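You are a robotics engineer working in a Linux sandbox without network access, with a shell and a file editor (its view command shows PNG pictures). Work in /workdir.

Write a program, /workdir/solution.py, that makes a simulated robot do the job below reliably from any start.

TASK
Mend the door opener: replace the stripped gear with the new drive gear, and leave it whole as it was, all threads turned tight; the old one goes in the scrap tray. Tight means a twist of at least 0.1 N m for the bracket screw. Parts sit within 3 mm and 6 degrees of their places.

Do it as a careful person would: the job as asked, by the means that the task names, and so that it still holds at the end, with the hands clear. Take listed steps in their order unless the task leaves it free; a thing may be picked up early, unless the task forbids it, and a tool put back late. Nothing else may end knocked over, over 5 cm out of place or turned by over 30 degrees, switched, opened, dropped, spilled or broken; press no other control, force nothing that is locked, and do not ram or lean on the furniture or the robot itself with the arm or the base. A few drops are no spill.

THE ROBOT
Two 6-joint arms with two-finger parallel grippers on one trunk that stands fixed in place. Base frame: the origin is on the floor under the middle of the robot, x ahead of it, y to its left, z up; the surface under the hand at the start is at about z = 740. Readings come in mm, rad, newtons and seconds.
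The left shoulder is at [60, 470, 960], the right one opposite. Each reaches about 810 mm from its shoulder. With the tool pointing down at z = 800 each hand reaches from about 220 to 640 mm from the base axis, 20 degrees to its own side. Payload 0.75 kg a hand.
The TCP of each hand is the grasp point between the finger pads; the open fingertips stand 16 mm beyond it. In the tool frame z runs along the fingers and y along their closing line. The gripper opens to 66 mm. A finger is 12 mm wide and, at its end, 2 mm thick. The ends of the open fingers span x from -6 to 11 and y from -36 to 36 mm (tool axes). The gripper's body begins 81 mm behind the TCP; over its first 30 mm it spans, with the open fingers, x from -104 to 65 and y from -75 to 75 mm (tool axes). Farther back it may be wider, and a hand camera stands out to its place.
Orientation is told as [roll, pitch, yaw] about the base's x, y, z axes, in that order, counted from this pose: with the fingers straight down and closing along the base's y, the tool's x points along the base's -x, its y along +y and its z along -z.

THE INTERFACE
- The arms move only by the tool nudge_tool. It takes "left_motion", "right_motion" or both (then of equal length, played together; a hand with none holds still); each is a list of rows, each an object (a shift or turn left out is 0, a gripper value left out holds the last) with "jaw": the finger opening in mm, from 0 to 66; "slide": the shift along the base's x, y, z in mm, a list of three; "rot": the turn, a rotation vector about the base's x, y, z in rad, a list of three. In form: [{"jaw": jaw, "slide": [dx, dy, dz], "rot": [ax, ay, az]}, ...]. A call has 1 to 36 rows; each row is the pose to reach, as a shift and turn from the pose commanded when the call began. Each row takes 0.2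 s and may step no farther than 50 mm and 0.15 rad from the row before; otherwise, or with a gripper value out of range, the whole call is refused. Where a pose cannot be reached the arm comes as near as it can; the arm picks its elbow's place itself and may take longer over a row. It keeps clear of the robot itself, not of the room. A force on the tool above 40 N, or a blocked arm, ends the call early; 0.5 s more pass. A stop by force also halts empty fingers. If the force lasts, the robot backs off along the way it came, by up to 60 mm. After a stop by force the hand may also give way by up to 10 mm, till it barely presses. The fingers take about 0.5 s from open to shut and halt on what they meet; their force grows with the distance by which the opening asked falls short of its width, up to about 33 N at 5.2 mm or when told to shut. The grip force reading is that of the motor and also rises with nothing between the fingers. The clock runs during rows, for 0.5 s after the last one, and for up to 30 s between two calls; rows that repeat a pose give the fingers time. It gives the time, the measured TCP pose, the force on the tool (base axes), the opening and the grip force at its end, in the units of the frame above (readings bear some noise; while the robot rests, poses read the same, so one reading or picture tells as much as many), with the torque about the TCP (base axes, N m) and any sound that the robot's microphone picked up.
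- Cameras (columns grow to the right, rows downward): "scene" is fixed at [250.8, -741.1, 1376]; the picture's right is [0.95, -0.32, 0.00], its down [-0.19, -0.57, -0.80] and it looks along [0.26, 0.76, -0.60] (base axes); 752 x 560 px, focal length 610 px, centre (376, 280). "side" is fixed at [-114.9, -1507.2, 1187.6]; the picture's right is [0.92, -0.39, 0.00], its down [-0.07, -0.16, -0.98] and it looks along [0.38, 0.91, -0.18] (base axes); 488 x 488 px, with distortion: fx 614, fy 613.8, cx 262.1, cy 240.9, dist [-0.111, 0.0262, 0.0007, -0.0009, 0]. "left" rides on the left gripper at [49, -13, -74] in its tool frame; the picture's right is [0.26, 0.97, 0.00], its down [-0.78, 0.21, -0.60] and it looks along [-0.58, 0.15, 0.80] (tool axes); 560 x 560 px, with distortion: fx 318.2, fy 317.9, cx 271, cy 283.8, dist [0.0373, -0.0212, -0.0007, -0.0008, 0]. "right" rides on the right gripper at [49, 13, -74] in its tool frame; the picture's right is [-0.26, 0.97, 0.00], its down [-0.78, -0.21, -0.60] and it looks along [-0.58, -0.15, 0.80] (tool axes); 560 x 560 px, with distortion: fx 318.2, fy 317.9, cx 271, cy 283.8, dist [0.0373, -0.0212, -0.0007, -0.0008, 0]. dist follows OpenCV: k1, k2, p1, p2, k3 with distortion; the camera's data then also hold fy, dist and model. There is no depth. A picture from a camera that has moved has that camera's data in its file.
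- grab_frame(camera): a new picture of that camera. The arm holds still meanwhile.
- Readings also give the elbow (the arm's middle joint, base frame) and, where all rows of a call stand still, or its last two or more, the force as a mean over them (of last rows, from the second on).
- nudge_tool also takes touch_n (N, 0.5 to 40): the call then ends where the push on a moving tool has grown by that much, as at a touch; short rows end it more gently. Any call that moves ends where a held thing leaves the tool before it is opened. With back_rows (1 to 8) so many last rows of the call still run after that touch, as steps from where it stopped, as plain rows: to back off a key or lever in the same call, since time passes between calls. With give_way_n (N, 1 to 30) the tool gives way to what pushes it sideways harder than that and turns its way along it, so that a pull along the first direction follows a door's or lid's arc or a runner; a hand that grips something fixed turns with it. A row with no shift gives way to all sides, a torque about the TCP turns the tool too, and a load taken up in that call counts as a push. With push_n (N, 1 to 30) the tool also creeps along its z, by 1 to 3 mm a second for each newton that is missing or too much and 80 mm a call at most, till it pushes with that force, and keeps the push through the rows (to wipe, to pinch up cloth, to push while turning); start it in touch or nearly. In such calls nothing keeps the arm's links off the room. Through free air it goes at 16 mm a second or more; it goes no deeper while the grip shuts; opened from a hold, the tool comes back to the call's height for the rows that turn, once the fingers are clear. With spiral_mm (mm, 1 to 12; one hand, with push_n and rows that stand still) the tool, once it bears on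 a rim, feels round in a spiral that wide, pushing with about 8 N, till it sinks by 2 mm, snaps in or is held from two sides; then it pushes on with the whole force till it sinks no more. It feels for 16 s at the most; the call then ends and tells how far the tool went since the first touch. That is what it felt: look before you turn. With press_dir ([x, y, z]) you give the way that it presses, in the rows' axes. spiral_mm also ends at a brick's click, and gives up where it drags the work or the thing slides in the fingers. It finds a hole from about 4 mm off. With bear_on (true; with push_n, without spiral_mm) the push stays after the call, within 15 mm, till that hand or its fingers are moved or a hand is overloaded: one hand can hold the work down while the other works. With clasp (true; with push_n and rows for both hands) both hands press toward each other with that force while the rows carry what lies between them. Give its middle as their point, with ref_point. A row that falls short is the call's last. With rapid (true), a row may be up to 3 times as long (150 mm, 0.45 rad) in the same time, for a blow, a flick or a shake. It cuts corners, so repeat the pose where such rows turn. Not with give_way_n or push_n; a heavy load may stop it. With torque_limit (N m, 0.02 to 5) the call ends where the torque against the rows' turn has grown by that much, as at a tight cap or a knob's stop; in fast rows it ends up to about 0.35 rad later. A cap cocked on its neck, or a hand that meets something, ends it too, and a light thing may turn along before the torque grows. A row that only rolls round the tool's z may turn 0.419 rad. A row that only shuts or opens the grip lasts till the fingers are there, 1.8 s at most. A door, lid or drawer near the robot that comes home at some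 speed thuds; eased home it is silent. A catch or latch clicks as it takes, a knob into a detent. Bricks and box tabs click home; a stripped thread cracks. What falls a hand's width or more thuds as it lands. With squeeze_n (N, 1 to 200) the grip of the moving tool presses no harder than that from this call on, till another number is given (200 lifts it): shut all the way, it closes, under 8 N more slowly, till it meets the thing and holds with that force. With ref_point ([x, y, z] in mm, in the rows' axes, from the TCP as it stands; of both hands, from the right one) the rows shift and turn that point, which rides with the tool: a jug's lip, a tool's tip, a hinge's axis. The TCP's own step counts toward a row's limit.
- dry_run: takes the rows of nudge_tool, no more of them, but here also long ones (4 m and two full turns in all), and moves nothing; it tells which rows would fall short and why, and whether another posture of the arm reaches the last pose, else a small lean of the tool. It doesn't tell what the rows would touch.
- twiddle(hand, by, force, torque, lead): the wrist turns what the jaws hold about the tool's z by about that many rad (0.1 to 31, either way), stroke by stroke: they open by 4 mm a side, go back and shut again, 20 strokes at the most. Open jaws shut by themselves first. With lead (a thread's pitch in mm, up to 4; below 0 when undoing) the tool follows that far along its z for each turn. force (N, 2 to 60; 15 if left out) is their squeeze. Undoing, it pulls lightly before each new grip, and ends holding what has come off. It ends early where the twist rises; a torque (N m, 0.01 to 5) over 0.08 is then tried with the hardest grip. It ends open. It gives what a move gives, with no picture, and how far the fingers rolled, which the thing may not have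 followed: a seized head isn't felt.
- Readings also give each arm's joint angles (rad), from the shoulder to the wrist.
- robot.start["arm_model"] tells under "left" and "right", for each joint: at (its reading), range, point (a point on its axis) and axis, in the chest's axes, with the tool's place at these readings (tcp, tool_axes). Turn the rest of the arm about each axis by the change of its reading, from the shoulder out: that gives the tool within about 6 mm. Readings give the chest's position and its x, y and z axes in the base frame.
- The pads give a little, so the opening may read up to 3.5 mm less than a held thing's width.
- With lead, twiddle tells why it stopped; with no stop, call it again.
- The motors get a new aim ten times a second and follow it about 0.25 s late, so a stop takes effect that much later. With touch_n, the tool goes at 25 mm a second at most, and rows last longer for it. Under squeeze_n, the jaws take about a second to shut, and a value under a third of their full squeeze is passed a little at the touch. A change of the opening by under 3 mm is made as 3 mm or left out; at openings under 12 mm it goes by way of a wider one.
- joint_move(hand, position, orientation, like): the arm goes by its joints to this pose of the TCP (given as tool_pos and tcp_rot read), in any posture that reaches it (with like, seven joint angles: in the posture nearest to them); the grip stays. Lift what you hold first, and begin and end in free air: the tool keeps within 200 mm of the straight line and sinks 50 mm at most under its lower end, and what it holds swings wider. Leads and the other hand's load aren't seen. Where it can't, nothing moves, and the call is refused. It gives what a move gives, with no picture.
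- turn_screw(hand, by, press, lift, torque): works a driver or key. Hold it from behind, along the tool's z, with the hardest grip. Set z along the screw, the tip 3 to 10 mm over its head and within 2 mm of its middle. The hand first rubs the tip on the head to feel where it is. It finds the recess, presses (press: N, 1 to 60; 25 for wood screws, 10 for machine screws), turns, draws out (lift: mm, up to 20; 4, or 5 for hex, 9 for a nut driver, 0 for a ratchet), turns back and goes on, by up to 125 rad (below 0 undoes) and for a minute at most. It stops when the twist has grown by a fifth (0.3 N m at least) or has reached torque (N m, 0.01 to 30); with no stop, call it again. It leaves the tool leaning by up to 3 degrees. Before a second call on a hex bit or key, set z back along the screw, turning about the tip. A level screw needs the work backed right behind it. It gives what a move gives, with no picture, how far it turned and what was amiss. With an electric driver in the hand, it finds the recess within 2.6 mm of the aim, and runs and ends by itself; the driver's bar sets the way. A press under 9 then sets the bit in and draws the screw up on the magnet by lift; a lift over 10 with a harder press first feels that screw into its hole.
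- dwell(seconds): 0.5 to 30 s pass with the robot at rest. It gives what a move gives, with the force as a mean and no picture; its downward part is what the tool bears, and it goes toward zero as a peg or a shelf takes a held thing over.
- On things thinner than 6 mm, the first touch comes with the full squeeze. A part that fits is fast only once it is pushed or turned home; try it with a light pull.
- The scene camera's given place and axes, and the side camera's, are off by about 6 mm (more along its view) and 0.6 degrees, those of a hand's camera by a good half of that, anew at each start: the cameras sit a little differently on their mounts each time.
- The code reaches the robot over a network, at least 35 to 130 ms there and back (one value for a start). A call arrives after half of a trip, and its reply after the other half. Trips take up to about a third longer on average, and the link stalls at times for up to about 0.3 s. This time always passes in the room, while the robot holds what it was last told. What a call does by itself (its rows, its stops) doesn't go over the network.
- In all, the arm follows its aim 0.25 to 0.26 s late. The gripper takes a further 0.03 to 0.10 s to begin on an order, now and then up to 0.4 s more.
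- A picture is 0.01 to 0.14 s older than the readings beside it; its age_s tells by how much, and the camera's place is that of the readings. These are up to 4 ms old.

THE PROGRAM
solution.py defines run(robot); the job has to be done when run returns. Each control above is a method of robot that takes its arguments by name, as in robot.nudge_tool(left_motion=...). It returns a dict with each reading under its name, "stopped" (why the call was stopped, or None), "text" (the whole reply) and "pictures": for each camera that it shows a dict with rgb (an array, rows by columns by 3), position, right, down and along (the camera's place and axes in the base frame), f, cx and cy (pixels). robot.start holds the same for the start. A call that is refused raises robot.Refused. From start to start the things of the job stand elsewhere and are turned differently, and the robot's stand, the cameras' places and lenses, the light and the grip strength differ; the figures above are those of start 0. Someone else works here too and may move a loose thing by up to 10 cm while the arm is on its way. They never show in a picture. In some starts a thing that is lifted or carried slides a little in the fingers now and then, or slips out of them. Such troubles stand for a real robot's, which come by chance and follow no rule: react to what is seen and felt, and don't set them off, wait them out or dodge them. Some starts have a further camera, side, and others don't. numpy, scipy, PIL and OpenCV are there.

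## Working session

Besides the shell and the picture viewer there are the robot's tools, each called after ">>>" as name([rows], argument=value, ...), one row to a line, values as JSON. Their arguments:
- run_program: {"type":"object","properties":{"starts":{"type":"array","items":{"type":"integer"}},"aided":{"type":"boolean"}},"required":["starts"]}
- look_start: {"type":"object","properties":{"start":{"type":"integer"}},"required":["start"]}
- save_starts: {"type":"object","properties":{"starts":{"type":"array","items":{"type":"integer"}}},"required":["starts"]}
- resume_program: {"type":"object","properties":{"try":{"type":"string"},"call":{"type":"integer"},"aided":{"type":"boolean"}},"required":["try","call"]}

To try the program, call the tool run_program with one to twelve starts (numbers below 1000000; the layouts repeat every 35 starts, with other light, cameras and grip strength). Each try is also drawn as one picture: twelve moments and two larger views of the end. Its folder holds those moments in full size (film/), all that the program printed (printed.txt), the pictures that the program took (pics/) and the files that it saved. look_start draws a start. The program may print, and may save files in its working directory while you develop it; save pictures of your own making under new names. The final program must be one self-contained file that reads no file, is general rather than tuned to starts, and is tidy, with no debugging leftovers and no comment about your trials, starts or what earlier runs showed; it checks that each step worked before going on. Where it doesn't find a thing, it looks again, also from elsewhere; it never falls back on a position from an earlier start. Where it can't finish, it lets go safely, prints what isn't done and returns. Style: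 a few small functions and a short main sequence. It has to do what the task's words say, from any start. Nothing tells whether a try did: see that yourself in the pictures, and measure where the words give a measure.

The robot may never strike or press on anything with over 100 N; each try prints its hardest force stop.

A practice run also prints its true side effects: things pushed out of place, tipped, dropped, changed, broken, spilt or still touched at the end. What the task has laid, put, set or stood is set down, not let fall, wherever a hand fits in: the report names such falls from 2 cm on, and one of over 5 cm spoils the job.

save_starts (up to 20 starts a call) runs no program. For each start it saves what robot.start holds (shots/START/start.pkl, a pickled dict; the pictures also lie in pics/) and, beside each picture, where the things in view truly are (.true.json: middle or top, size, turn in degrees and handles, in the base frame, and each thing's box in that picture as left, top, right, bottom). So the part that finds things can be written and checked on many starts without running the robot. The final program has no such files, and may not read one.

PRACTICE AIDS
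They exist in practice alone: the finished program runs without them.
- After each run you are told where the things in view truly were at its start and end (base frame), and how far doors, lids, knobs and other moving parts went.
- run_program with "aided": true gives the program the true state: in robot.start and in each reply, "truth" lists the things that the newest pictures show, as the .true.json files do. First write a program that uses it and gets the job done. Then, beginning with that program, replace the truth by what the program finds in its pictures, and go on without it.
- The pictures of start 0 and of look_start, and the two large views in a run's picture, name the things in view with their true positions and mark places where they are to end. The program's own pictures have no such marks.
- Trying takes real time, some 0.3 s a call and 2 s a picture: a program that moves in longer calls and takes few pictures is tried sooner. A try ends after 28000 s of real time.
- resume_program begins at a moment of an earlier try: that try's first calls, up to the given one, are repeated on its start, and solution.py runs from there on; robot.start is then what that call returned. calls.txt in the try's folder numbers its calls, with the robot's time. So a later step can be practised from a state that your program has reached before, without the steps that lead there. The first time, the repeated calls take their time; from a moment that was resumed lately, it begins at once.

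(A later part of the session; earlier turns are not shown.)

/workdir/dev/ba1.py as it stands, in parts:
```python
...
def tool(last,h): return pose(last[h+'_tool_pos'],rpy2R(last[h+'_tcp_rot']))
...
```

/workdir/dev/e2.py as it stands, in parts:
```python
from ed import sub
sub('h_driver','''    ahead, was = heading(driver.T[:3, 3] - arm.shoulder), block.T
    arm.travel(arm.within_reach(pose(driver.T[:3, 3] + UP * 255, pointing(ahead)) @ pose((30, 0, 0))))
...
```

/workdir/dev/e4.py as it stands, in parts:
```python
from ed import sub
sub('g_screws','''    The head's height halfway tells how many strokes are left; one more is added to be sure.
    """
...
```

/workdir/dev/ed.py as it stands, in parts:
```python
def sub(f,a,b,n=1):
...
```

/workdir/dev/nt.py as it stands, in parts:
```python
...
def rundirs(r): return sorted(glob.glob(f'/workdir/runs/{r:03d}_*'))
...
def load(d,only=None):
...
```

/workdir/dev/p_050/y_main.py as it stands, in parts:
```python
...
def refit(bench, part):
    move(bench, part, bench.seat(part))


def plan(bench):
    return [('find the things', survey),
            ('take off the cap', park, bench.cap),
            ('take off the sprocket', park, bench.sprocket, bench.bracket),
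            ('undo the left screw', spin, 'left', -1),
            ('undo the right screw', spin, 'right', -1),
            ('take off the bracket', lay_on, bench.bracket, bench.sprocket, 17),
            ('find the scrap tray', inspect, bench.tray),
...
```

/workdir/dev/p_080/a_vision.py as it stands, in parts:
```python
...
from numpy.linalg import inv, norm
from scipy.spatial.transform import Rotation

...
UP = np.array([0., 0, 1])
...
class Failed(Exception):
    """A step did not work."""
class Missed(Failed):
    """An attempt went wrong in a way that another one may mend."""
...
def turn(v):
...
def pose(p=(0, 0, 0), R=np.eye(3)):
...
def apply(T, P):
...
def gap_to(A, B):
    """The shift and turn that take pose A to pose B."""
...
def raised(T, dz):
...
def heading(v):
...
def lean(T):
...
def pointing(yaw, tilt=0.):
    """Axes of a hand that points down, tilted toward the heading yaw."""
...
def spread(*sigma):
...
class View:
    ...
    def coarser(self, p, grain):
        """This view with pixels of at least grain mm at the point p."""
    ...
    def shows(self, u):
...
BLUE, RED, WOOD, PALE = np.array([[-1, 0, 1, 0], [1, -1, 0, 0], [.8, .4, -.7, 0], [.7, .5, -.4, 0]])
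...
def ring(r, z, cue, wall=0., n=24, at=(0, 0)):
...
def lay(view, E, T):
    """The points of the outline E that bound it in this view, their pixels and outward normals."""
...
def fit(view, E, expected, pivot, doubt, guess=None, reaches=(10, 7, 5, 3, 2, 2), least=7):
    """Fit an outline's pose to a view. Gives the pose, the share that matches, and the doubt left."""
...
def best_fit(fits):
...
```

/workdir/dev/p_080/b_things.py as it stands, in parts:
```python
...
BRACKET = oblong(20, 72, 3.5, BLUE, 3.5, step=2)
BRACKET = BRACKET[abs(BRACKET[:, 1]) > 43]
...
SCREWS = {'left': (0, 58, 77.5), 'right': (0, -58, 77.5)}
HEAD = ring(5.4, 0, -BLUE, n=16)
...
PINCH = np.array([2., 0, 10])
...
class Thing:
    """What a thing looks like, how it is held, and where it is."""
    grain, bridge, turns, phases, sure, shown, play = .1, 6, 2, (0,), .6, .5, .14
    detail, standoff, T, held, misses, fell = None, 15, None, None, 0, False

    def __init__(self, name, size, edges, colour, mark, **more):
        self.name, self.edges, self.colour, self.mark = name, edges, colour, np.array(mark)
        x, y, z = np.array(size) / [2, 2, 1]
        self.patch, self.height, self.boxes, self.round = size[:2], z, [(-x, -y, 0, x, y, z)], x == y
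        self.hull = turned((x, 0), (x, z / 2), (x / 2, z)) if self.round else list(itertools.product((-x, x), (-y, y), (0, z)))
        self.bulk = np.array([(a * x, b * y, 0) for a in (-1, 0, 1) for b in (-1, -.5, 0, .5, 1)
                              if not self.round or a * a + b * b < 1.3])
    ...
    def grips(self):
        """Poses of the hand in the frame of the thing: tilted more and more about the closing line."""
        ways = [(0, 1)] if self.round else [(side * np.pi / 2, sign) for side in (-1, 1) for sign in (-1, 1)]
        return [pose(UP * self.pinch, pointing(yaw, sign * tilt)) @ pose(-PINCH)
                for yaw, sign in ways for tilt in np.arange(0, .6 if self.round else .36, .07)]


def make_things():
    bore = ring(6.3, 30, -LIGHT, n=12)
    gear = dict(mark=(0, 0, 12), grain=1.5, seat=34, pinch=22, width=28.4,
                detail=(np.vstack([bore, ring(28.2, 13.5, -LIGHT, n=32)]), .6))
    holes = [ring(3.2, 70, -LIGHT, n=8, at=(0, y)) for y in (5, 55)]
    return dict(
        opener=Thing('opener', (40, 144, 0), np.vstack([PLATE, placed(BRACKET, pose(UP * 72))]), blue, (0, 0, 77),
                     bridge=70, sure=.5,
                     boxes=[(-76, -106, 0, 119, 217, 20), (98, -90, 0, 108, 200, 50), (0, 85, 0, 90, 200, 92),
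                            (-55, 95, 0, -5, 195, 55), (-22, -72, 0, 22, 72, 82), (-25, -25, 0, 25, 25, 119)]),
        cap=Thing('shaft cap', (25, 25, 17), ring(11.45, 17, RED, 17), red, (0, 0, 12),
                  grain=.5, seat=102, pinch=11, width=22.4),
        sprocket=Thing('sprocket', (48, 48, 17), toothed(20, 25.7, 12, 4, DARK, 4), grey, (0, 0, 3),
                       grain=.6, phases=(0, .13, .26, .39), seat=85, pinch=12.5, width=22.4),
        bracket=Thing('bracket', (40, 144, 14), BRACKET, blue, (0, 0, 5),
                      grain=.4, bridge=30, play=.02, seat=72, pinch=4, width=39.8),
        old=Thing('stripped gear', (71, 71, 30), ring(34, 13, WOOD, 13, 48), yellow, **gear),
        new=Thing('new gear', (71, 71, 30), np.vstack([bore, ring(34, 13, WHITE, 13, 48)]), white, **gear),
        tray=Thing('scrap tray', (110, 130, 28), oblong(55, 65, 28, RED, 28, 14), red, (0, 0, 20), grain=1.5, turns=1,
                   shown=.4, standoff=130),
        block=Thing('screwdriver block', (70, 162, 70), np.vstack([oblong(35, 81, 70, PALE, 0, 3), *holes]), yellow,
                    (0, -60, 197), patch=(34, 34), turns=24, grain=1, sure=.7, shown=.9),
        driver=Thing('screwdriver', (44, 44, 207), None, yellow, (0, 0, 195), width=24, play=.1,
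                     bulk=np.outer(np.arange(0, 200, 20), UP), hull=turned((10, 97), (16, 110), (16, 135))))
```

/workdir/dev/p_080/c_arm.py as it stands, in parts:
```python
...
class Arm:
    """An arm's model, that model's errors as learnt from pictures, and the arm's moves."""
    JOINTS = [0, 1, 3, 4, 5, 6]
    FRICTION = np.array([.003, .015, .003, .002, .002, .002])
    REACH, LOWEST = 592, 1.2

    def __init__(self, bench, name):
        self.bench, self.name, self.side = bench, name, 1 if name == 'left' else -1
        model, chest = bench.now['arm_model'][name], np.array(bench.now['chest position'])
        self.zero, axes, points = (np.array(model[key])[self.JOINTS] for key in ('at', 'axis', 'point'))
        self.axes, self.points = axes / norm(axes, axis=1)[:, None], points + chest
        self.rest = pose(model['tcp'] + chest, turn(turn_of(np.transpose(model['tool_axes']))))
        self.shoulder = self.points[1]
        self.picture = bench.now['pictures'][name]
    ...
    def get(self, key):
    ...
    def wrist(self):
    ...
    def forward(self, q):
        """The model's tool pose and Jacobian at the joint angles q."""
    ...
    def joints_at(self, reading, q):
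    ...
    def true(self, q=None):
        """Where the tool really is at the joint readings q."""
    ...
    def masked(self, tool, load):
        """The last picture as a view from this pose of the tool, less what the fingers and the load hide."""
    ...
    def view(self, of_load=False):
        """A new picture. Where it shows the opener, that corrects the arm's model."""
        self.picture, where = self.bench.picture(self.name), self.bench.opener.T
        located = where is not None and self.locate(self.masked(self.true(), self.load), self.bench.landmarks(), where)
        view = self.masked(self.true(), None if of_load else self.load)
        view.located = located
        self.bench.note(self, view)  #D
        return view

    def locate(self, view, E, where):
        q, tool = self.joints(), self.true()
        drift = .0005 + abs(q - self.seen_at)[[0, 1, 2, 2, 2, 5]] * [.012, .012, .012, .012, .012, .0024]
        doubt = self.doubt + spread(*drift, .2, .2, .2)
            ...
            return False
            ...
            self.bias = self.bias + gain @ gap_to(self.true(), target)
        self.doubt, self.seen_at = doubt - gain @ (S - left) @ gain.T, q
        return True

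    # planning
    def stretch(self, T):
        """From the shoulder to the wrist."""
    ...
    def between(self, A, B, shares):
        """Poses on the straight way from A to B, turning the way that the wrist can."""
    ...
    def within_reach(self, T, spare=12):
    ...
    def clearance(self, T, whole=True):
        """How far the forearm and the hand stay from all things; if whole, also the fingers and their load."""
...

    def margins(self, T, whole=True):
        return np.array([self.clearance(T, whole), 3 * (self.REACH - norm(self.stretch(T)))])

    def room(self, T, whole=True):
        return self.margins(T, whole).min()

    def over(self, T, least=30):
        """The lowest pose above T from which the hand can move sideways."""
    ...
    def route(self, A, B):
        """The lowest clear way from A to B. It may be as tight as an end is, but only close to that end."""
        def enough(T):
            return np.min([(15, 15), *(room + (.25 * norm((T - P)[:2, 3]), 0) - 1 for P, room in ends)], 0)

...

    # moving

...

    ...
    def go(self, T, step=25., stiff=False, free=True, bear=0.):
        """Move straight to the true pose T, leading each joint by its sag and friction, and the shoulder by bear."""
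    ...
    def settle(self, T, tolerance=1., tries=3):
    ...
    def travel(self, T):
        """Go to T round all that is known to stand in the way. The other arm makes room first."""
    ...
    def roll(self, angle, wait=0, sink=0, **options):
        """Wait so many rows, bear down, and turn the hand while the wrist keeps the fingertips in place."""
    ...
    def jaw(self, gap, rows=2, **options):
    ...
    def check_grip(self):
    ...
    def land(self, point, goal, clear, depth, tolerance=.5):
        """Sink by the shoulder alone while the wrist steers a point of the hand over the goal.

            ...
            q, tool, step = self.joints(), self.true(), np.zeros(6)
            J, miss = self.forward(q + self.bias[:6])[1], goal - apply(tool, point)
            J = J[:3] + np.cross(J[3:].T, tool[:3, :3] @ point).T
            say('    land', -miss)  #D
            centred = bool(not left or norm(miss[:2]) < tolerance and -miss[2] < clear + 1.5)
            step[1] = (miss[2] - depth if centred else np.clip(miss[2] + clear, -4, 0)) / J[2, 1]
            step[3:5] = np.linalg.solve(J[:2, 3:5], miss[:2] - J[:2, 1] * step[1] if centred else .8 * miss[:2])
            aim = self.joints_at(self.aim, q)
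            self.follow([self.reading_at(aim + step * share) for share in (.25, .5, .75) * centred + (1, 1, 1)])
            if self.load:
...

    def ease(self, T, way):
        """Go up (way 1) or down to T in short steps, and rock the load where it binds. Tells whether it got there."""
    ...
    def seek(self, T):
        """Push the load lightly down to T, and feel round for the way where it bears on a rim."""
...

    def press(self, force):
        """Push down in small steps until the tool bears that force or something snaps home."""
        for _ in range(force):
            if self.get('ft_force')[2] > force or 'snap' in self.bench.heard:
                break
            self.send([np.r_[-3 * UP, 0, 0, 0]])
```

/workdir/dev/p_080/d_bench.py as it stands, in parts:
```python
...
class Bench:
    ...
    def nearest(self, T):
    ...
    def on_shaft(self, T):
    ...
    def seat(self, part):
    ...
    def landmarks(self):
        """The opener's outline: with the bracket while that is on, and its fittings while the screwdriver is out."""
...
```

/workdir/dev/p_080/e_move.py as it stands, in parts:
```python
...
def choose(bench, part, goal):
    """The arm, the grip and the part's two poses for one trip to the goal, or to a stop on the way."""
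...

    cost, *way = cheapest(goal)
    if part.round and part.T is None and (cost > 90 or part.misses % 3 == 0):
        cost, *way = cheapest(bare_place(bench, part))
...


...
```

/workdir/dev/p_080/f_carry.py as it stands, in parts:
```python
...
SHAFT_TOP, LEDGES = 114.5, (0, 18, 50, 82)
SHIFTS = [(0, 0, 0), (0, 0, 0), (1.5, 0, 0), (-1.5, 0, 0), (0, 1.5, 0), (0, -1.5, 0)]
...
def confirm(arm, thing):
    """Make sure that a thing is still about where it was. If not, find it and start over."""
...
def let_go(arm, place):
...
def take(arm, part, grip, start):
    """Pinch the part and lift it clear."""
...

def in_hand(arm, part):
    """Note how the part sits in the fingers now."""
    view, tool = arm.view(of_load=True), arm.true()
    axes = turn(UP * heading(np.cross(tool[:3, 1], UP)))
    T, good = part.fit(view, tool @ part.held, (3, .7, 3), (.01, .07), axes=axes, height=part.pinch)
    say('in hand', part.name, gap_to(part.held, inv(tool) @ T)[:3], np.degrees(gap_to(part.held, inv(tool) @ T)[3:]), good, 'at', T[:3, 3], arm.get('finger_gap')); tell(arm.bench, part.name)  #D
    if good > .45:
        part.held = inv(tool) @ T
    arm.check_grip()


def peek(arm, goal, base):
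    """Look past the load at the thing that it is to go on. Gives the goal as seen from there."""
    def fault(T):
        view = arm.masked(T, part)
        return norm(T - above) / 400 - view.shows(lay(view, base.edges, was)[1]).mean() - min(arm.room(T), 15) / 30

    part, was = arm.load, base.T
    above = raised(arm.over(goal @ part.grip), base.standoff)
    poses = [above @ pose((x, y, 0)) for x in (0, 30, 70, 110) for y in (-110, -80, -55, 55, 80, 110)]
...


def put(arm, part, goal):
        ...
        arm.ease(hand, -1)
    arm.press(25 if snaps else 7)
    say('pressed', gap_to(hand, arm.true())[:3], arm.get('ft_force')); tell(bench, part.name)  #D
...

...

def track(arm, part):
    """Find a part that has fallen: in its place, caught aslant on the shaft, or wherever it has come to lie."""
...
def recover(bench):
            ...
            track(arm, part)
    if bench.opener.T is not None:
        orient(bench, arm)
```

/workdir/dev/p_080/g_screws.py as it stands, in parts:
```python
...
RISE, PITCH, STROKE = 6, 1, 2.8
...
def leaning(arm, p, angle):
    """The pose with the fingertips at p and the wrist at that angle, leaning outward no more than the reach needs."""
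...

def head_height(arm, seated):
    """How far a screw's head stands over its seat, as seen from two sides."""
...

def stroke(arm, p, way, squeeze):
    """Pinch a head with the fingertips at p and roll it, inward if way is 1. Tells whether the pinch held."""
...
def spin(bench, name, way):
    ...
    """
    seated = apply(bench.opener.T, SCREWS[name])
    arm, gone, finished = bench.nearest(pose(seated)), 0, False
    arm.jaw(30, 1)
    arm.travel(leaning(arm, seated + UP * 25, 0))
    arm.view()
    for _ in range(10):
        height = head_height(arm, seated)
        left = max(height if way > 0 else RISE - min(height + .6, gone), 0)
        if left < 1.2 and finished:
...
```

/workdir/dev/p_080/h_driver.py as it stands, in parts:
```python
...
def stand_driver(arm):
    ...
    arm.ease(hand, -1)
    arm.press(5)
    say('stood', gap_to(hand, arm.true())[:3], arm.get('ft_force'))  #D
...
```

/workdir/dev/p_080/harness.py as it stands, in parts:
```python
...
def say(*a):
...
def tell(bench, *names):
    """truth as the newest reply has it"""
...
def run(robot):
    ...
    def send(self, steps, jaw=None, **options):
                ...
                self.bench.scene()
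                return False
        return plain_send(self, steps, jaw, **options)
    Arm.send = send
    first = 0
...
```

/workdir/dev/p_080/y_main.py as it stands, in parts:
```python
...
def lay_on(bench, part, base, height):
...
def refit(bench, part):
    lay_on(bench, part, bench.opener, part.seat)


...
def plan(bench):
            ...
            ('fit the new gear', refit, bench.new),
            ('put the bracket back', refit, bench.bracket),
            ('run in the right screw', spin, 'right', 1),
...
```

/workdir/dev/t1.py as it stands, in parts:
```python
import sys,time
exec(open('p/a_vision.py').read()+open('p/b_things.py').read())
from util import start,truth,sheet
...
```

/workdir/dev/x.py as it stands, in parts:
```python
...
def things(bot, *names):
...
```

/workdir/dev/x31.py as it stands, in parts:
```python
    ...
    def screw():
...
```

View /workdir/dev/a.png

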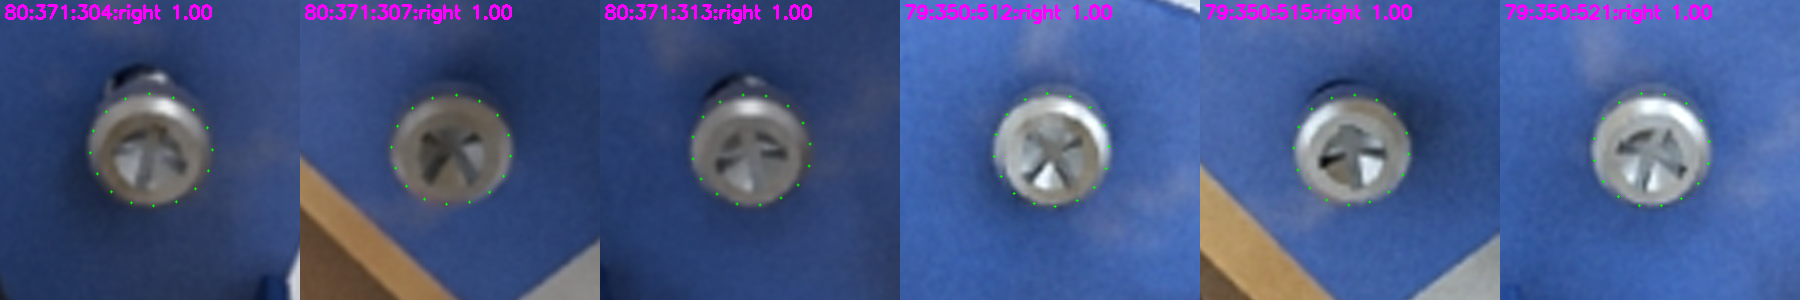

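```bash
cd /workdir/dev; cat ed.py; cat > e30.py <<'E'
from ed import sub
sub('c_arm', """    REACH, LOWEST = 592, 1.2
""", """    SLACK = np.array([0, 0, .35, .4, .8, 0])  # the share of a joint's lag that it makes up once the arm moves
    REACH, LOWEST = 592, 1.2
""")
sub('c_arm', """    def margins(self, T, whole=True):
        return np.array([self.clearance(T, whole), 3 * (self.REACH - norm(self.stretch(T)))])

    def room(self, T, whole=True):
        return self.margins(T, whole).min()
""", """    def room(self, T, whole=True):
        return min(self.clearance(T, whole), 3 * (self.REACH - norm(self.stretch(T))), norm(T[:2, 3]) - 215)
""")
s=open('p/c_arm.py').read(); a=s.index('        def enough(T):'); b=s.index('    # moving')
open('p/c_arm.py','w').write(s[:a]+'''        def lift(T):
            enough = min(15, *(room - 1 + .25 * norm((T - P)[:2, 3]) for P, room in ends))
            heights = np.arange(0, max(1120 - T[2, 3], 1), 8)
            return next((h for h in heights if self.clearance(self.within_reach(raised(T, h))) > enough), heights[-1])

        ends, d = [(T, self.clearance(T)) for T in (A, B)], gap_to(A, self.between(A, B, [.5])[0])
        poses = self.between(A, B, np.linspace(0, 1, 3 + int(norm(d[:2]) / 7 + norm(d[3:]) / .08)))
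        lifts, corners = maximum_filter1d([lift(T) for T in poses], 3), [0]
        while corners[-1] < len(poses) - 1:
            rises = lifts[corners[-1] + 1:] - lifts[corners[-1]]
            corners.append(len(poses) - 1 - np.argmax((rises / np.arange(1, len(rises) + 1))[::-1]))
        say('  route', self.name, A[:3, 3].round(), [raised(poses[k], lifts[k])[:3, 3].round() for k in corners if lifts[k]], B[:3, 3].round())  #D
        return [self.within_reach(raised(poses[k], lifts[k])) for k in corners if lifts[k]] + [B]

'''+s[b:])
sub('a_vision','from scipy.spatial.transform','from scipy.ndimage import maximum_filter1d\nfrom scipy.spatial.transform')
sub('c_arm', """            J, miss = self.forward(q + self.bias[:6])[1], goal - apply(tool, point)
            J = J[:3] + np.cross(J[3:].T, tool[:3, :3] @ point).T
""", """            J, aim = self.forward(q + self.bias[:6])[1], self.joints_at(self.aim, q)
            J = J[:3] + np.cross(J[3:].T, tool[:3, :3] @ point).T
            miss = goal - apply(tool, point) + np.r_[J[:2] @ (self.SLACK * (q - aim - self.sag)), 0]
""")
sub('c_arm', """miss[:2] - J[:2, 1] * step[1] if centred else .8 * miss[:2])
            aim = self.joints_at(self.aim, q)
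""", """miss[:2] - .7 * J[:2, 1] * step[1] if centred else .8 * miss[:2])
""")
sub('c_arm', '''    def press(self, force):
        """Push down in small steps until the tool bears that force or something snaps home."""
        for _ in range(force):
            if self.get('ft_force')[2] > force or 'snap' in self.bench.heard:
''', '''    def press(self, T, force):
        """Push down in small steps until the tool bears that force, something snaps home, or it is well below T."""
        for _ in range(force):
            if self.get('ft_force')[2] > force or 'snap' in self.bench.heard or (T - self.true())[2, 3] > 4:
''')
sub('h_driver','arm.press(5)','arm.press(hand, 5)')
sub('f_carry','arm.press(25 if snaps else 7)','arm.press(hand, 25 if snaps else 7)')
sub('b_things' if 'pinch=12.5' in open('p/b_things.py').read() else 'a_vision','pinch=12.5','pinch=11.5')
E
python3 e30.py; grep -n "pinch=" p/*.py | cut -c1-150
```

```text
def sub(f,a,b,n=1):
    f='/workdir/dev/p/'+f.replace('.py','')+'.py'; s=open(f).read(); assert s.count(a)==n,(f,a,s.count(a)); open(f,'w').write(s.replace(a,b))
p/b_things.py:78:    gear = dict(mark=(0, 0, 12), grain=1.5, seat=34, pinch=22, width=28.4,
p/b_things.py:87:                  grain=.5, seat=102, pinch=11, width=22.4),
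p/b_things.py:89:                       grain=.6, phases=(0, .13, .26, .39), seat=85, pinch=11.5, width=22.4),
p/b_things.py:91:                      grain=.4, bridge=30, play=.02, seat=72, pinch=4, width=39.8),
```

```bash
cd /workdir/dev; cat > e31.py <<'E'
from ed import sub
sub('c_arm','norm(d[:2]) / 7','norm(d[:3]) / 7')
sub('b_things','seat=72, pinch=4,','seat=72, pinch=-3,')
sub('b_things','''        return [pose(UP * self.pinch, pointing(yaw, sign * tilt)) @ pose(-PINCH)
''','''        return [pose(UP * max(self.pinch, 4 if self.fell else -9), pointing(yaw, sign * tilt)) @ pose(-PINCH)
''')
sub('b_things',"detail, standoff, T, held, misses, fell = None, 15, None, None, 0, False","detail, standoff, T, held, misses, fell, askew = None, 15, None, None, 0, False, False")
s=open('p/f_carry.py').read(); a=s.index('def in_hand'); b=s.index('def peek')
open('p/f_carry.py','w').write(s[:a]+'''def in_hand(arm, part):
    """Note how the part sits in the fingers: it may have slid down or swung. Tells whether the opener was seen too."""
    view, tool, best = arm.view(of_load=True), arm.true(), (None, 0.)
    axes = turn(UP * heading(np.cross(tool[:3, 1], UP)))
    for swing, slide in itertools.product((0, .15, -.15, .4, -.4), (0, 6, 12)):
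        guess = tool @ pose(PINCH + UP * slide, turn([0, swing, 0])) @ pose(-PINCH) @ part.held
        best = best_fit([best, part.fit(view, guess, (3, .7, 3), (.01, .07), axes=axes, height=max(part.pinch, 4))])
        if best[1] > .7:
            break
    T, good = best  #D
    say('in hand', part.name, gap_to(part.held, inv(tool) @ T)[:3], np.degrees(gap_to(part.held, inv(tool) @ T)[3:]), good, 'at', T[:3, 3], arm.get('finger_gap')); tell(arm.bench, part.name)  #D
    arm.check_grip()
    if best[1] > .45:
        part.held = inv(tool) @ best[0]
    part.askew = part.round and (best[1] < .45 or lean(inv(part.grip) @ inv(part.held)) > .22)
    return view.located


'''+s[b:])
E
python3 e31.py; cat > h9.py <<'E'
"""in-hand fits offline against truth"""
from nt import *
names={'cap':'shaft cap','sprocket':'chain sprocket','bracket':'bearing bracket','old':'stripped gear','new':'new drive gear'}
mid={'cap':8.5,'sprocket':8.5,'bracket':6,'old':15,'new':15}
th=make_things()
for r in sys.argv[1:]:
  r,*only=r.split(':')
  for d in rundirs(int(r)):
    if only and d.split('start')[1] not in only: continue
    ns={int(l.split()[0]):l for l in open(d+'/say.txt') if ' in hand ' in l}
    for v in load(d,set(ns)):
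        k=[k for k,(T,h) in v.things.items() if T is None and h is not None and k!='driver'][0]; part=th[k]; part.held=v.things[k][1]; tool=v.tool
        best=(None,0.); axes = turn(UP * heading(np.cross(tool[:3, 1], UP))); i=0
        for swing, slide in itertools.product((0, .15, -.15, .4, -.4), (0, 6, 12)):
            guess = tool @ pose(PINCH + UP * slide, turn([0, swing, 0])) @ pose(-PINCH) @ part.held
            f=part.fit(v, guess, (3, .7, 3), (.01, .07), axes=axes, height=max(part.pinch, 4)); best = best_fit([best, f]); i+=1
            if i==1: g0=f[1]
            if best[1] > .7: break
        t=[t for t in v.truth if t['name']==names[k]]
        T=best[0] if best[0] is not None else tool@part.held
        dz=apply(T,UP*mid[k])[2]-t[0]['centre'][2] if t else 0
        if i>1 or abs(dz)>3.5 or lean(T)>.1: print(d[-12:],v.n,k,'tries',i,'%.2f->%.2f'%(g0,best[1]),gap_to(part.held,inv(tool)@T)[:3],'tilt %.0f true %s'%(np.degrees(lean(T)),t and t[0]['tilt']),'dz %.1f'%dz)
E
python3 h9.py 68 72 79 80
```

```text
068_start120 501 bracket tries 15 0.20->0.56 [-0.48 -0.08 10.88] tilt 8 true 19 dz -22.4
068_start120 536 bracket tries 15 0.28->0.57 [-0.28  0.11 10.79] tilt 8 true 19 dz -22.1
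068_start120 572 bracket tries 15 0.19->0.54 [ 0.41 -0.06  5.92] tilt 11 true 19 dz -17.5
068_start120 606 bracket tries 15 0.19->0.49 [ 0.98  0.09 13.3 ] tilt 5 true 20 dz -25.6
068_start120 640 bracket tries 15 0.16->0.49 [ 0.8   0.17 13.23] tilt 4 true 19 dz -25.7
068_start130 399 old tries 2 0.33->1.00 [ 0.9  -0.03 11.02] tilt 2 true 3 dz -0.0
068_start131 811 sprocket tries 15 0.69->0.69 [-0.38 -0.07 -0.24] tilt 0 true 1 dz 0.4
072_start107 455 bracket tries 1 0.83->0.83 [0.06 0.54 0.41] tilt 0 true 8 dz 8.0
079_start356 64 sprocket tries 2 0.63->0.73 [ 0.21 -0.06  6.66] tilt 2 true 2 dz 1.4
080_start369 439 bracket tries 2 0.26->0.95 [ 2.12  0.01 10.62] tilt 1 true 1 dz 0.1
080_start370 496 bracket tries 1 0.99->0.99 [0.59 0.   2.64] tilt 1 true 179 dz 8.7
080_start371 1020 cap tries 15 0.29->0.33 [-2.    0.03 -0.42] tilt 7 true 55 dz -8.5
080_start371 1060 cap tries 15 0.06->0.25 [-8.32 -0.   -2.97] tilt 22 true 77 dz -4.9
080_start371 1100 cap tries 15 0.06->0.10 [ 7.96  0.1  12.49] tilt 24 true 76 dz -21.2
080_start371 1127 cap tries 15 0.59->0.62 [ 1.63  0.   -2.43] tilt 23 true 91 dz -0.1
080_start371 1167 cap tries 15 0.48->0.60 [-2.42  0.1  -3.34] tilt 8 true 95 dz -4.3
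080_start371 1220 cap tries 15 0.55->0.55 [-0.45  0.08 -0.33] tilt 0 true 92 dz -4.7
080_start371 1260 cap tries 15 0.57->0.69 [0.9  0.2  0.56] tilt 8 true 90 dz -4.2
080_start371 1289 cap tries 15 0.46->0.67 [-4.77  0.01  4.23] tilt 9 true 91 dz -4.1
080_start372 304 bracket tries 2 0.43->0.80 [1.57 0.4  5.96] tilt 2 true 7 dz -6.0
```

```bash
cd /workdir/dev; python3 - <<'E'
from ed import sub
sub('b_things',"grain=.4, bridge=30, play=.02, seat=72, pinch=-3, width=39.8),","grain=.4, bridge=30, play=.02, seat=72, pinch=-3, width=39.8,\n                      detail=(np.vstack([BRACKET, ring(13, 13, -BLUE, 9, 48)]), .4)),")
E
python3 h9.py 68 72 79 80 | grep bracket; sed -i 's/if i>1 or abs(dz)>3.5 or lean(T)>.1:/if i>1 or abs(dz)>3.5 or lean(T)>.1 or len(only)==1:/' h9.py;  python3 h9.py 80:372 80:364
```

```text
068_start120 501 bracket tries 4 0.41->0.79 [ 5.84  0.46 -8.37] tilt 18 true 19 dz -3.4
068_start120 536 bracket tries 4 0.39->0.79 [ 6.03  0.29 -8.73] tilt 18 true 19 dz -2.8
068_start120 572 bracket tries 4 0.38->0.78 [ 6.1   0.25 -9.08] tilt 18 true 19 dz -2.7
068_start120 606 bracket tries 15 0.36->0.51 [ 4.05  0.18 -6.72] tilt 17 true 20 dz -5.8
068_start120 640 bracket tries 15 0.35->0.53 [ 4.29  0.26 -7.27] tilt 16 true 19 dz -5.5
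068_start127 317 bracket tries 2 0.70->0.88 [-0.06 -0.47  0.9 ] tilt 1 true 0 dz -1.4
068_start128 316 bracket tries 2 0.70->0.71 [-0.5   0.02 -0.39] tilt 1 true 1 dz -1.4
068_start130 361 bracket tries 2 0.69->0.87 [-0.6  -0.42  0.86] tilt 1 true 1 dz -4.1
068_start131 332 bracket tries 8 0.62->0.76 [-0.09 -0.    1.72] tilt 1 true 0 dz -3.3
068_start131 440 bracket tries 8 0.63->0.72 [-1.44  0.22  2.88] tilt 1 true 1 dz -3.1
068_start137 478 bracket tries 2 0.65->0.85 [-0.12  0.54  1.49] tilt 1 true 1 dz -1.6
068_start137 600 bracket tries 2 0.66->0.86 [-1.18  0.47  2.06] tilt 0 true 1 dz -2.4
072_start107 455 bracket tries 15 0.60->0.68 [-0.15  0.17  9.74] tilt 9 true 8 dz -1.4
072_start128 444 bracket tries 2 0.70->0.88 [-1.49 -0.43  2.25] tilt 1 true 2 dz -1.8
072_start137 323 bracket tries 2 0.65->0.85 [-0.38  0.5   1.35] tilt 1 true 0 dz -1.7
072_start137 451 bracket tries 2 0.68->0.86 [-0.44  0.49  2.01] tilt 1 true 1 dz -2.2
072_start152 315 bracket tries 2 0.69->0.84 [-1.36  0.37  1.46] tilt 0 true 1 dz -3.0
079_start358 421 bracket tries 2 0.68->0.86 [-0.98  0.43  2.17] tilt 1 true 0 dz -1.8
080_start364 380 bracket tries 15 0.67->0.67 [-0.18  0.04  0.14] tilt 1 true 1 dz -0.1
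080_start364 493 bracket tries 2 0.69->0.71 [-0.4   0.04  0.96] tilt 1 true 1 dz -0.8
080_start365 449 bracket tries 2 0.67->0.79 [-1.13  0.45  2.18] tilt 0 true 1 dz -1.4
080_start369 320 bracket tries 2 0.64->0.83 [-1.42  0.61  1.11] tilt 1 true 0 dz -2.9
080_start369 439 bracket tries 3 0.37->0.82 [ 1.71  0.4  11.98] tilt 0 true 1 dz -1.3
080_start370 496 bracket tries 15 0.46->0.47 [ 0.37 -0.02  2.78] tilt 1 true 179 dz 8.6
080_start372 304 bracket tries 2 0.53->0.87 [-0.12 -0.    1.86] tilt 6 true 7 dz -1.9
080_start373 303 bracket tries 2 0.65->0.82 [-1.2  -0.03  1.52] tilt 1 true 1 dz -3.1
080_start372 34 cap tries 1 0.93->0.93 [ 0.5  -0.07  0.84] tilt 0 true 0 dz -1.8
080_start372 60 sprocket tries 1 0.89->0.89 [ 0.8   0.22 -0.66] tilt 0 true 0 dz 0.6
080_start372 304 bracket tries 2 0.53->0.87 [-0.12 -0.    1.86] tilt 6 true 7 dz -1.9
080_start372 336 old tries 1 1.00->1.00 [ 0.17 -0.04 -0.43] tilt 0 true 1 dz 1.3
080_start372 360 new tries 1 1.00->1.00 [-0.32 -0.01  7.15] tilt 1 true 1 dz 1.3
080_start372 396 new tries 1 1.00->1.00 [-0.92  0.09  1.35] tilt 1 true 0 dz 1.2
080_start372 443 bracket tries 1 0.88->0.88 [-0.64 -0.3   1.68] tilt 1 true 1 dz -1.3
080_start372 816 sprocket tries 1 0.87->0.87 [-0.92  0.15  1.11] tilt 1 true 1 dz 0.5
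080_start372 861 cap tries 1 1.00->1.00 [ 0.25 -0.11  0.16] tilt 1 true 1 dz -1.8
080_start364 71 cap tries 1 1.00->1.00 [0.42 0.02 0.92] tilt 0 true 1 dz -1.3
080_start364 100 sprocket tries 1 0.82->0.82 [-0.07 -0.08 -0.4 ] tilt 2 true 0 dz -0.2
080_start364 380 bracket tries 15 0.67->0.67 [-0.18  0.04  0.14] tilt 1 true 1 dz -0.1
080_start364 416 old tries 1 0.92->0.92 [-1.38  0.    0.19] tilt 1 true 0 dz 0.4
080_start364 451 new tries 1 0.76->0.76 [ 1.68  0.18 -2.76] tilt 0 true 1 dz -1.1
080_start364 493 bracket tries 2 0.69->0.71 [-0.4   0.04  0.96] tilt 1 true 1 dz -0.8
080_start364 867 sprocket tries 1 0.80->0.80 [-1.66 -0.08  1.07] tilt 2 true 0 dz -0.3
080_start364 912 cap tries 1 1.00->1.00 [-0.42  0.15  0.65] tilt 0 true 0 dz -2.8
```

```bash
cd /workdir/dev; cat > h10.py <<'E'
from nt import *
th=make_things(); part=th['bracket']; V=[]
for d in rundirs(79)+rundirs(80):
    ns={int(l.split()[0]):l for l in open(d+'/say.txt') if ' in hand bracket' in l and float(l.split(' at ')[0].split()[-1])>.85}
    for v in load(d,set(ns)):
        t=[t for t in v.truth if t['name']=='bearing bracket']
        if t and t[0]['tilt']<4: V.append((v.coarser(v.tool[:3,3],.4),v.tool,v.things['bracket'][1],t[0]['centre'][2]-6))
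V=V[::2]; print(len(V))
for r in (12,12.5,13,13.5):
  for z in (11,12,13):
    for wall in (0,z-3.5):
        part.detail=(np.vstack([BRACKET,ring(r,z,-BLUE,wall,48)]),.4); o=[]
        for v,tool,held,zt in V:
            axes = turn(UP * heading(np.cross(tool[:3, 1], UP)))
            T,g=part.fit(v,tool@held,(3, .7, 3), (.01, .07), axes=axes, height=4); o.append(np.r_[g,T[2,3]-zt,gap_to(held,inv(tool)@T)[:3],np.degrees(lean(T))])
        print(r,z,wall,np.mean(o,0),np.std(o,0)[:2])
E
python3 h10.py
```

```text
19
12 11 0 [ 0.64  0.35  0.63 -0.   -0.62  0.76] [0.02 1.01]
12 11 7.5 [ 0.69 -0.31 -2.06  0.09  0.06  1.23] [0.03 0.75]
12 12 0 [ 0.67  0.7   1.2   0.   -0.98  0.79] [0.02 1.08]
12 12 8.5 [ 0.7  -0.11 -1.16  0.05 -0.16  0.97] [0.02 0.79]
12 13 0 [ 0.68  1.67  2.18  0.03 -1.95  0.87] [0.04 1.05]
12 13 9.5 [ 0.75  0.34  0.    0.05 -0.62  0.87] [0.07 1.02]
12.5 11 0 [ 0.7   0.22  0.09  0.02 -0.48  0.8 ] [0.02 0.89]
12.5 11 7.5 [ 0.69 -0.2  -1.38  0.05 -0.06  0.98] [0.02 0.68]
12.5 12 0 [ 0.78  0.48  0.65  0.05 -0.75  0.78] [0.04 0.72]
12.5 12 8.5 [ 0.86  0.71  0.22  0.   -0.98  0.95] [0.05 0.7 ]
12.5 13 0 [ 0.95  0.54  0.94  0.03 -0.81  0.71] [0.02 0.65]
12.5 13 9.5 [ 0.9   0.04  0.19  0.02 -0.31  0.69] [0.02 0.66]
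13 11 0 [ 0.94 -0.01 -0.49  0.05 -0.25  0.81] [0.02 0.68]
13 11 7.5 [ 0.88  0.05 -0.4   0.01 -0.31  0.8 ] [0.03 0.67]
13 12 0 [ 0.95 -0.18 -0.15  0.06 -0.09  0.71] [0.02 0.64]
13 12 8.5 [ 0.87 -0.48 -0.53  0.05  0.21  0.68] [0.03 0.6 ]
13 13 0 [ 0.93 -0.67  0.02  0.1   0.41  0.75] [0.03 0.58]
13 13 9.5 [ 0.8  -1.18 -0.78  0.04  0.92  0.71] [0.08 0.7 ]
13.5 11 0 [ 0.86 -0.92 -1.27  0.1   0.66  0.71] [0.04 0.92]
13.5 11 7.5 [ 0.81 -0.57 -1.03  0.06  0.32  0.76] [0.03 0.72]
13.5 12 0 [ 0.79 -1.42 -1.22  0.13  1.16  0.9 ] [0.1  1.28]
13.5 12 8.5 [ 0.74 -1.6  -1.33  0.08  1.34  0.98] [0.09 1.03]
13.5 13 0 [ 0.67 -1.28 -0.69  0.13  1.02  0.99] [0.04 0.84]
13.5 13 9.5 [ 0.6  -0.75 -0.6   0.11  0.49  1.01] [0.04 0.74]
```

```bash
cd /workdir/dev; cat > e32.py <<'E'
from ed import sub
sub('b_things','ring(13, 13, -BLUE, 9, 48)','ring(12.9, 12.3, -BLUE, n=48)')
sub('e_move','(cost > 90 or part.misses % 3 == 0)','(cost > 90 or part.askew or part.misses % 3 == 0)')
sub('c_arm','''        located = where is not None and self.locate(self.masked(self.true(), self.load), self.bench.landmarks(), where)
        view = self.masked(self.true(), None if of_load else self.load)
        view.located = located
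''','''        blur = np.inf if where is None else self.locate(self.masked(self.true(), self.load), self.bench.landmarks(), where)
        view = self.masked(self.true(), None if of_load else self.load)
        view.located, view.sharp = blur < np.inf, blur < 1.2
''')
sub('c_arm','''    def locate(self, view, E, where):
''','''    def locate(self, view, E, where):
        """Correct the model from the outline E, known to stand at where. Gives the doubt left about the hand's place."""
''')
sub('c_arm','''            return False
        for _ in range(3):
            self.bias''','''            return np.inf
        for _ in range(3):
            self.bias''')
sub('c_arm','''@ gain.T, q
        return True
''','''@ gain.T, q
        return np.sqrt(np.diag(left)[:2].max())
''')
s=open('p/f_carry.py').read(); a=s.index('def in_hand'); b=s.index('def track')
open('p/f_carry.py','w').write(s[:a]+'''def in_hand(arm, part):
    """Note how the part sits in the fingers, in which it may have slid down or swung. Gives the view."""
    view, tool, best = arm.view(of_load=True), arm.true(), (None, 0.)
    axes = turn(UP * heading(np.cross(tool[:3, 1], UP)))
    for swing, slide in itertools.product((0, .15, -.15, .4, -.4), (0, 6, 12)):
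        guess = tool @ pose(PINCH + UP * slide, turn([0, swing, 0])) @ pose(-PINCH) @ part.held
        best = best_fit([best, part.fit(view, guess, (3, .7, 3), (.01, .07), axes=axes, height=max(part.pinch, 4))])
        if best[1] > .75:
            break
    T, good = best if best[1] else (tool @ part.held, 0.)  #D
    say('in hand', part.name, gap_to(part.held, inv(tool) @ T)[:3], np.degrees(gap_to(part.held, inv(tool) @ T)[3:]), good, 'at', T[:3, 3], arm.get('finger_gap')); tell(arm.bench, part.name)  #D
    arm.check_grip()
    if best[1] > .45:
        part.held = inv(tool) @ best[0]
    part.askew = part.round and (best[1] < .45 or lean(part.grip @ part.held) > .22)
    return view


def peek(arm, goal, base):
    """Look past the load at the thing that it is to go on. Gives the goal as seen from there."""
    def fault(T):
        view = arm.masked(T, part)
        return norm(T - above) / 400 - view.shows(lay(view, base.edges, was)[1]).mean() - min(arm.room(T), 15) / 30

    part, was = arm.load, base.T
    above = raised(arm.over(goal @ part.grip), base.standoff)
    poses = [above @ pose((x, y, 0)) for x in (0, 30, 70, 110) for y in (-110, -80, -55, 55, 80, 110)]
    arm.travel(sorted(poses, key=fault)[part.misses % 4])
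    say('peek', (inv(above) @ arm.true())[:3, 3], fault(arm.true()))  #D
    if base is arm.bench.opener:
        arm.view()
    else:
        confirm(arm, base)
    return pose((base.T - was)[:3, 3]) @ goal


def bring(arm, part, goal):
    """Hold the part over the goal. Gives the pose that the hand has when the part is there."""
    bench, hand = arm.bench, goal @ part.grip
    arm.travel(arm.over(hand))
    part.places.insert(0, goal)
    if not in_hand(arm, part).sharp and bench.on_shaft(goal):
        peek(arm, goal, bench.opener)
        arm.travel(arm.over(hand))
        in_hand(arm, part)
    hand = pose(goal[:3, 3] - (hand @ part.held)[:3, 3]) @ hand if part.round else goal @ inv(part.held)
    arm.settle(arm.over(hand), 2)
    return hand


def slide_on(arm, part, hand):
    """Slide the part down the shaft and press it home. Tells whether it is there."""
    bench, snaps = arm.bench, part is arm.bench.cap
    bench.heard = ''
    if not part.askew:
        arm.land(part.held[:3, 3], apply(bench.opener.T, UP * SHAFT_TOP) + SHIFTS[part.misses % 6], 5, 4)
        arm.seek(hand)
    if snaps:
        in_hand(arm, part)
    if part.askew:
        return False
    arm.press(hand, 25 if snaps else 7)
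    return 'snap' in bench.heard or not snaps


def set_down(arm, part, hand):
    arm.ease(hand, -1)
    arm.press(raised(hand, -8), 7)
    return True


def put(arm, part, goal):
    """Bring the held part over the goal, lower it until it rests, and let go."""
    hand = bring(arm, part, goal)
    down = (slide_on if arm.bench.on_shaft(goal) else set_down)(arm, part, hand)
    say('pressed', gap_to(hand, arm.true())[:3], arm.get('ft_force')); tell(arm.bench, part.name)  #D
    if not down or arm.true()[2, 3] > hand[2, 3] + 9:
        arm.go(arm.over(hand), 8, free=False)
        raise Missed(f'the {part.name} does not go down')
    let_go(arm, goal)
    confirm(arm, part)


def move(bench, part, goal, base=None):
    """Move a part to the goal, which may lie on a loose thing, in one trip or more."""
    for _ in range(3):
        arm, grip, start, end = choose(bench, part, goal)
        if start is not None:
            take(arm, part, grip, start)
        arrives = norm((end - goal)[:3, 3]) < 1
        put(arm, part, peek(arm, end, base) if arrives and base else end)
        if arrives:
            return
    raise Failed(f'the {part.name} could not be moved')


'''+s[b:])
sub('f_carry','''    if bench.opener.T is not None:
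        orient''','''    if bench.opener.T is not None and not (arm.load and part.misses % 2):
        orient''')
sub('y_main','''    lay_on(bench, part, bench.opener, part.seat)
''','''    move(bench, part, bench.seat(part))


def refit_bracket(bench):
    """Seat the bracket, and again if a screw has tipped over instead of finding its post."""
    refit(bench, bench.bracket)
    for name in SCREWS:
        if head_height(*visit(bench, name)) is None:
            raise Missed(f'the {name} screw is not in its hole')
''')
sub('y_main',"refit, bench.bracket),","refit_bracket),")
s=open('p/g_screws.py').read(); a=s.index('def head_height'); b=s.index('def stroke')
open('p/g_screws.py','w').write(s[:a]+'''def visit(bench, name):
    """Bring the nearer hand over a screw. Gives that arm, and the place of the head when it is seated."""
    seated = apply(bench.opener.T, SCREWS[name])
    arm = bench.nearest(pose(seated))
    arm.jaw(30, 1)
    arm.travel(leaning(arm, seated + UP * 25, 0))
    arm.view()
    return arm, seated


def head_height(arm, seated):
    """How far a screw's head stands over its seat, as seen from two sides; None if it is not upright in its hole."""
    arm.jaw(30, 1)
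    arm.go(leaning(arm, seated + UP * 25, arm.wrist()), free=False)
    for angles in ((-1.3, 1.3), (.8, -.8), (-1.7, .3)):
        T, doubt, seen = pose(seated + UP * RISE / 2), spread(1, 1, 4, .01, .01, .01), 0
        for angle in angles:
            arm.roll(angle - arm.wrist())
            view = arm.view()
            T, good, doubt = fit(view, HEAD, T, T[:3, 3], doubt + spread(.4, .4, .2, 0, 0, 0), reaches=(8, 5, 3, 2, 2))
            seen += view.located * good
            say('  head', T[:3, 3] - seated, good, view.located); tell(arm.bench, 'bracket screw')  #D
        if seen > 1.4:
            return T[2, 3] - seated[2]


'''+s[b:])
sub('g_screws','''    seated = apply(bench.opener.T, SCREWS[name])
    arm, gone, finished = bench.nearest(pose(seated)), 0, False
    arm.jaw(30, 1)
    arm.travel(leaning(arm, seated + UP * 25, 0))
    arm.view()
    for _ in range(10):
        height = head_height(arm, seated)
''','''    (arm, seated), gone, finished = visit(bench, name), 0, False
    for _ in range(10):
        height = head_height(arm, seated)
        if height is None and way < 0:
            return
        if height is None:
            raise Missed(f'the {name} screw is not in its hole')
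''')
E
python3 e32.py; python3 mp.py; grep -n "askew" p/*.py | cut -c1-140
```

```text
p/b_things.py:26:    detail, standoff, T, held, misses, fell, askew = None, 15, None, None, 0, False, False
p/e_move.py:58:    if part.round and part.T is None and (cost > 90 or part.askew or part.misses % 3 == 0):
p/f_carry.py:83:    part.askew = part.round and (best[1] < .45 or lean(part.grip @ part.held) > .22)
p/f_carry.py:123:    if not part.askew:
p/f_carry.py:128:    if part.askew:
```

```bash
cd /workdir/dev; python3 - <<'E'
from ed import sub
sub('f_carry','''        arm.load = None
        arm.go(raised''','''        arm.load = None
        arm.jaw(20)
        arm.go(raised''')
sub('f_carry','arm.load, part.T, part.fell = None, place, False','arm.load, part.T, part.fell, part.askew = None, place, False, False')
E
python3 mp.py; grep -h -B4 -A2 "STOPPED.*force on" /workdir/runs/080_start{363,373}/say.txt | cut -c1-260;  python3 h1.py 80 363 586 591 screw | cut -c1-200
```

```text
 585   989     land [-0.27  1.45  2.18]
 586   990     land [-0.87  0.2   1.87]
 587   992     land [-0.01  0.38  1.83]
 588   993     landed [0.04 0.71 0.35] [1.  1.7 6.3] 7
 589   998 STOPPED stopped in row 19 (right hand): the force on the tool passed its limit at 40 N (the readings are from after the stop); the commanded pose is now the measured one [342.35 -25.55 833.18] 0.0
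 590   999   stroke [0.04 0.71 0.35] [  0.59 -12.26   0.53] [ 0.  -0.4 -0.1] 0.0
 596  1006   locate right [-0.4  -0.03  0.  ] [-0.01  0.03  0.03] 0.93 [0.15 0.16 0.39]
--
 700  1178     land [-0.88 -0.45  3.11]
 701  1179     land [-0.98 -0.45  3.02]
 702  1180     land [-0.43  0.17  2.87]
 703  1182     landed [-0.11  0.21  0.44] [-3.8  2.7  3.7] 6
 704  1187 STOPPED stopped in row 19 (left hand): the force on the tool passed its limit at 40 N (the readings are from after the stop); the commanded pose is now the measured one [329.48 109.22 833.3 ] 0.0
 705  1188   stroke [-0.11  0.21  0.44] [-11.33   2.21   1.16] [-3.4  4.1 -1.7] 0.0
 711  1195   locate left [0.32 0.09 0.13] [ 0.03 -0.03  0.1 ] 0.66 [0.21 0.19 0.3 ]
--
 660  1141     land [-0.19 -0.59  6.58]
 661  1143     land [-0.52 -0.23  5.17]
 662  1144     landed [-0.52  0.53 -0.69] [-3.6  5.6  3.8] 1
 663  1150   stroke [-0.52  0.53 -0.69] [-7.31  4.75 -0.65] [-7.5 11.8 19. ] 8.7
 664  1151 STOPPED stopped in row 1 (left hand): the force on the tool passed its limit at 40 N (the readings are from after the stop); the commanded pose is now the measured one [339.56  29.02 832.12] 20.7
 668  1158     land [0.02 0.28 8.52]
 669  1159     land [-1.49  2.49  0.84]
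586 nudge_tool right [346.6   5.6 834.2] [-3.3, -5.5, 0.8] 21.1 [([350.0, 118.0, 817.0], -105.0, 0), ([350.0, 2.0, 811.0], -86.0, 0), ([320.0, -202.0, 775.0], -80.0, 0), ([334.0, -264.0, 848.0], -98.0
587 nudge_tool right [347.4   5.8 834.2] [1.9, 2.8, 1.2] 21.1 [([350.0, 118.0, 817.0], -105.0, 0), ([350.0, 2.0, 811.0], -86.0, 0), ([320.0, -202.0, 775.0], -80.0, 0), ([334.0, -264.0, 848.0], -98.0, 
588 nudge_tool right [347.4   6.1 832.7] [1.0, 1.7, 6.3] 20.8 [([350.0, 118.0, 817.0], -105.0, 0), ([350.0, 2.0, 811.0], -86.0, 0), ([320.0, -202.0, 775.0], -80.0, 0), ([334.0, -264.0, 848.0], -98.0, 
589 nudge_tool right [350.5  -7.3 833.2] [-1.9, -3.8, 0.3] 0.0 [([350.0, 118.0, 817.0], -105.0, 0), ([350.0, 2.0, 811.0], -86.0, 0), ([320.0, -202.0, 775.0], -80.0, 0), ([334.0, -264.0, 848.0], -98.0,
590 joint_move right [350.6  -7.5 833.2] [0.0, -0.4, -0.1] 0.0 [([350.0, 118.0, 817.0], -105.0, 0), ([350.0, 2.0, 811.0], -86.0, 0), ([320.0, -202.0, 775.0], -80.0, 0), ([334.0, -264.0, 848.0], -98.0,
591 nudge_tool right [350.6  -7.6 842.6] [3.0, 4.9, -2.9] 0.0 [([350.0, 118.0, 817.0], -105.0, 0), ([350.0, 2.0, 811.0], -86.0, 0), ([320.0, -202.0, 775.0], -80.0, 0), ([334.0, -264.0, 848.0], -98.0, 
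```

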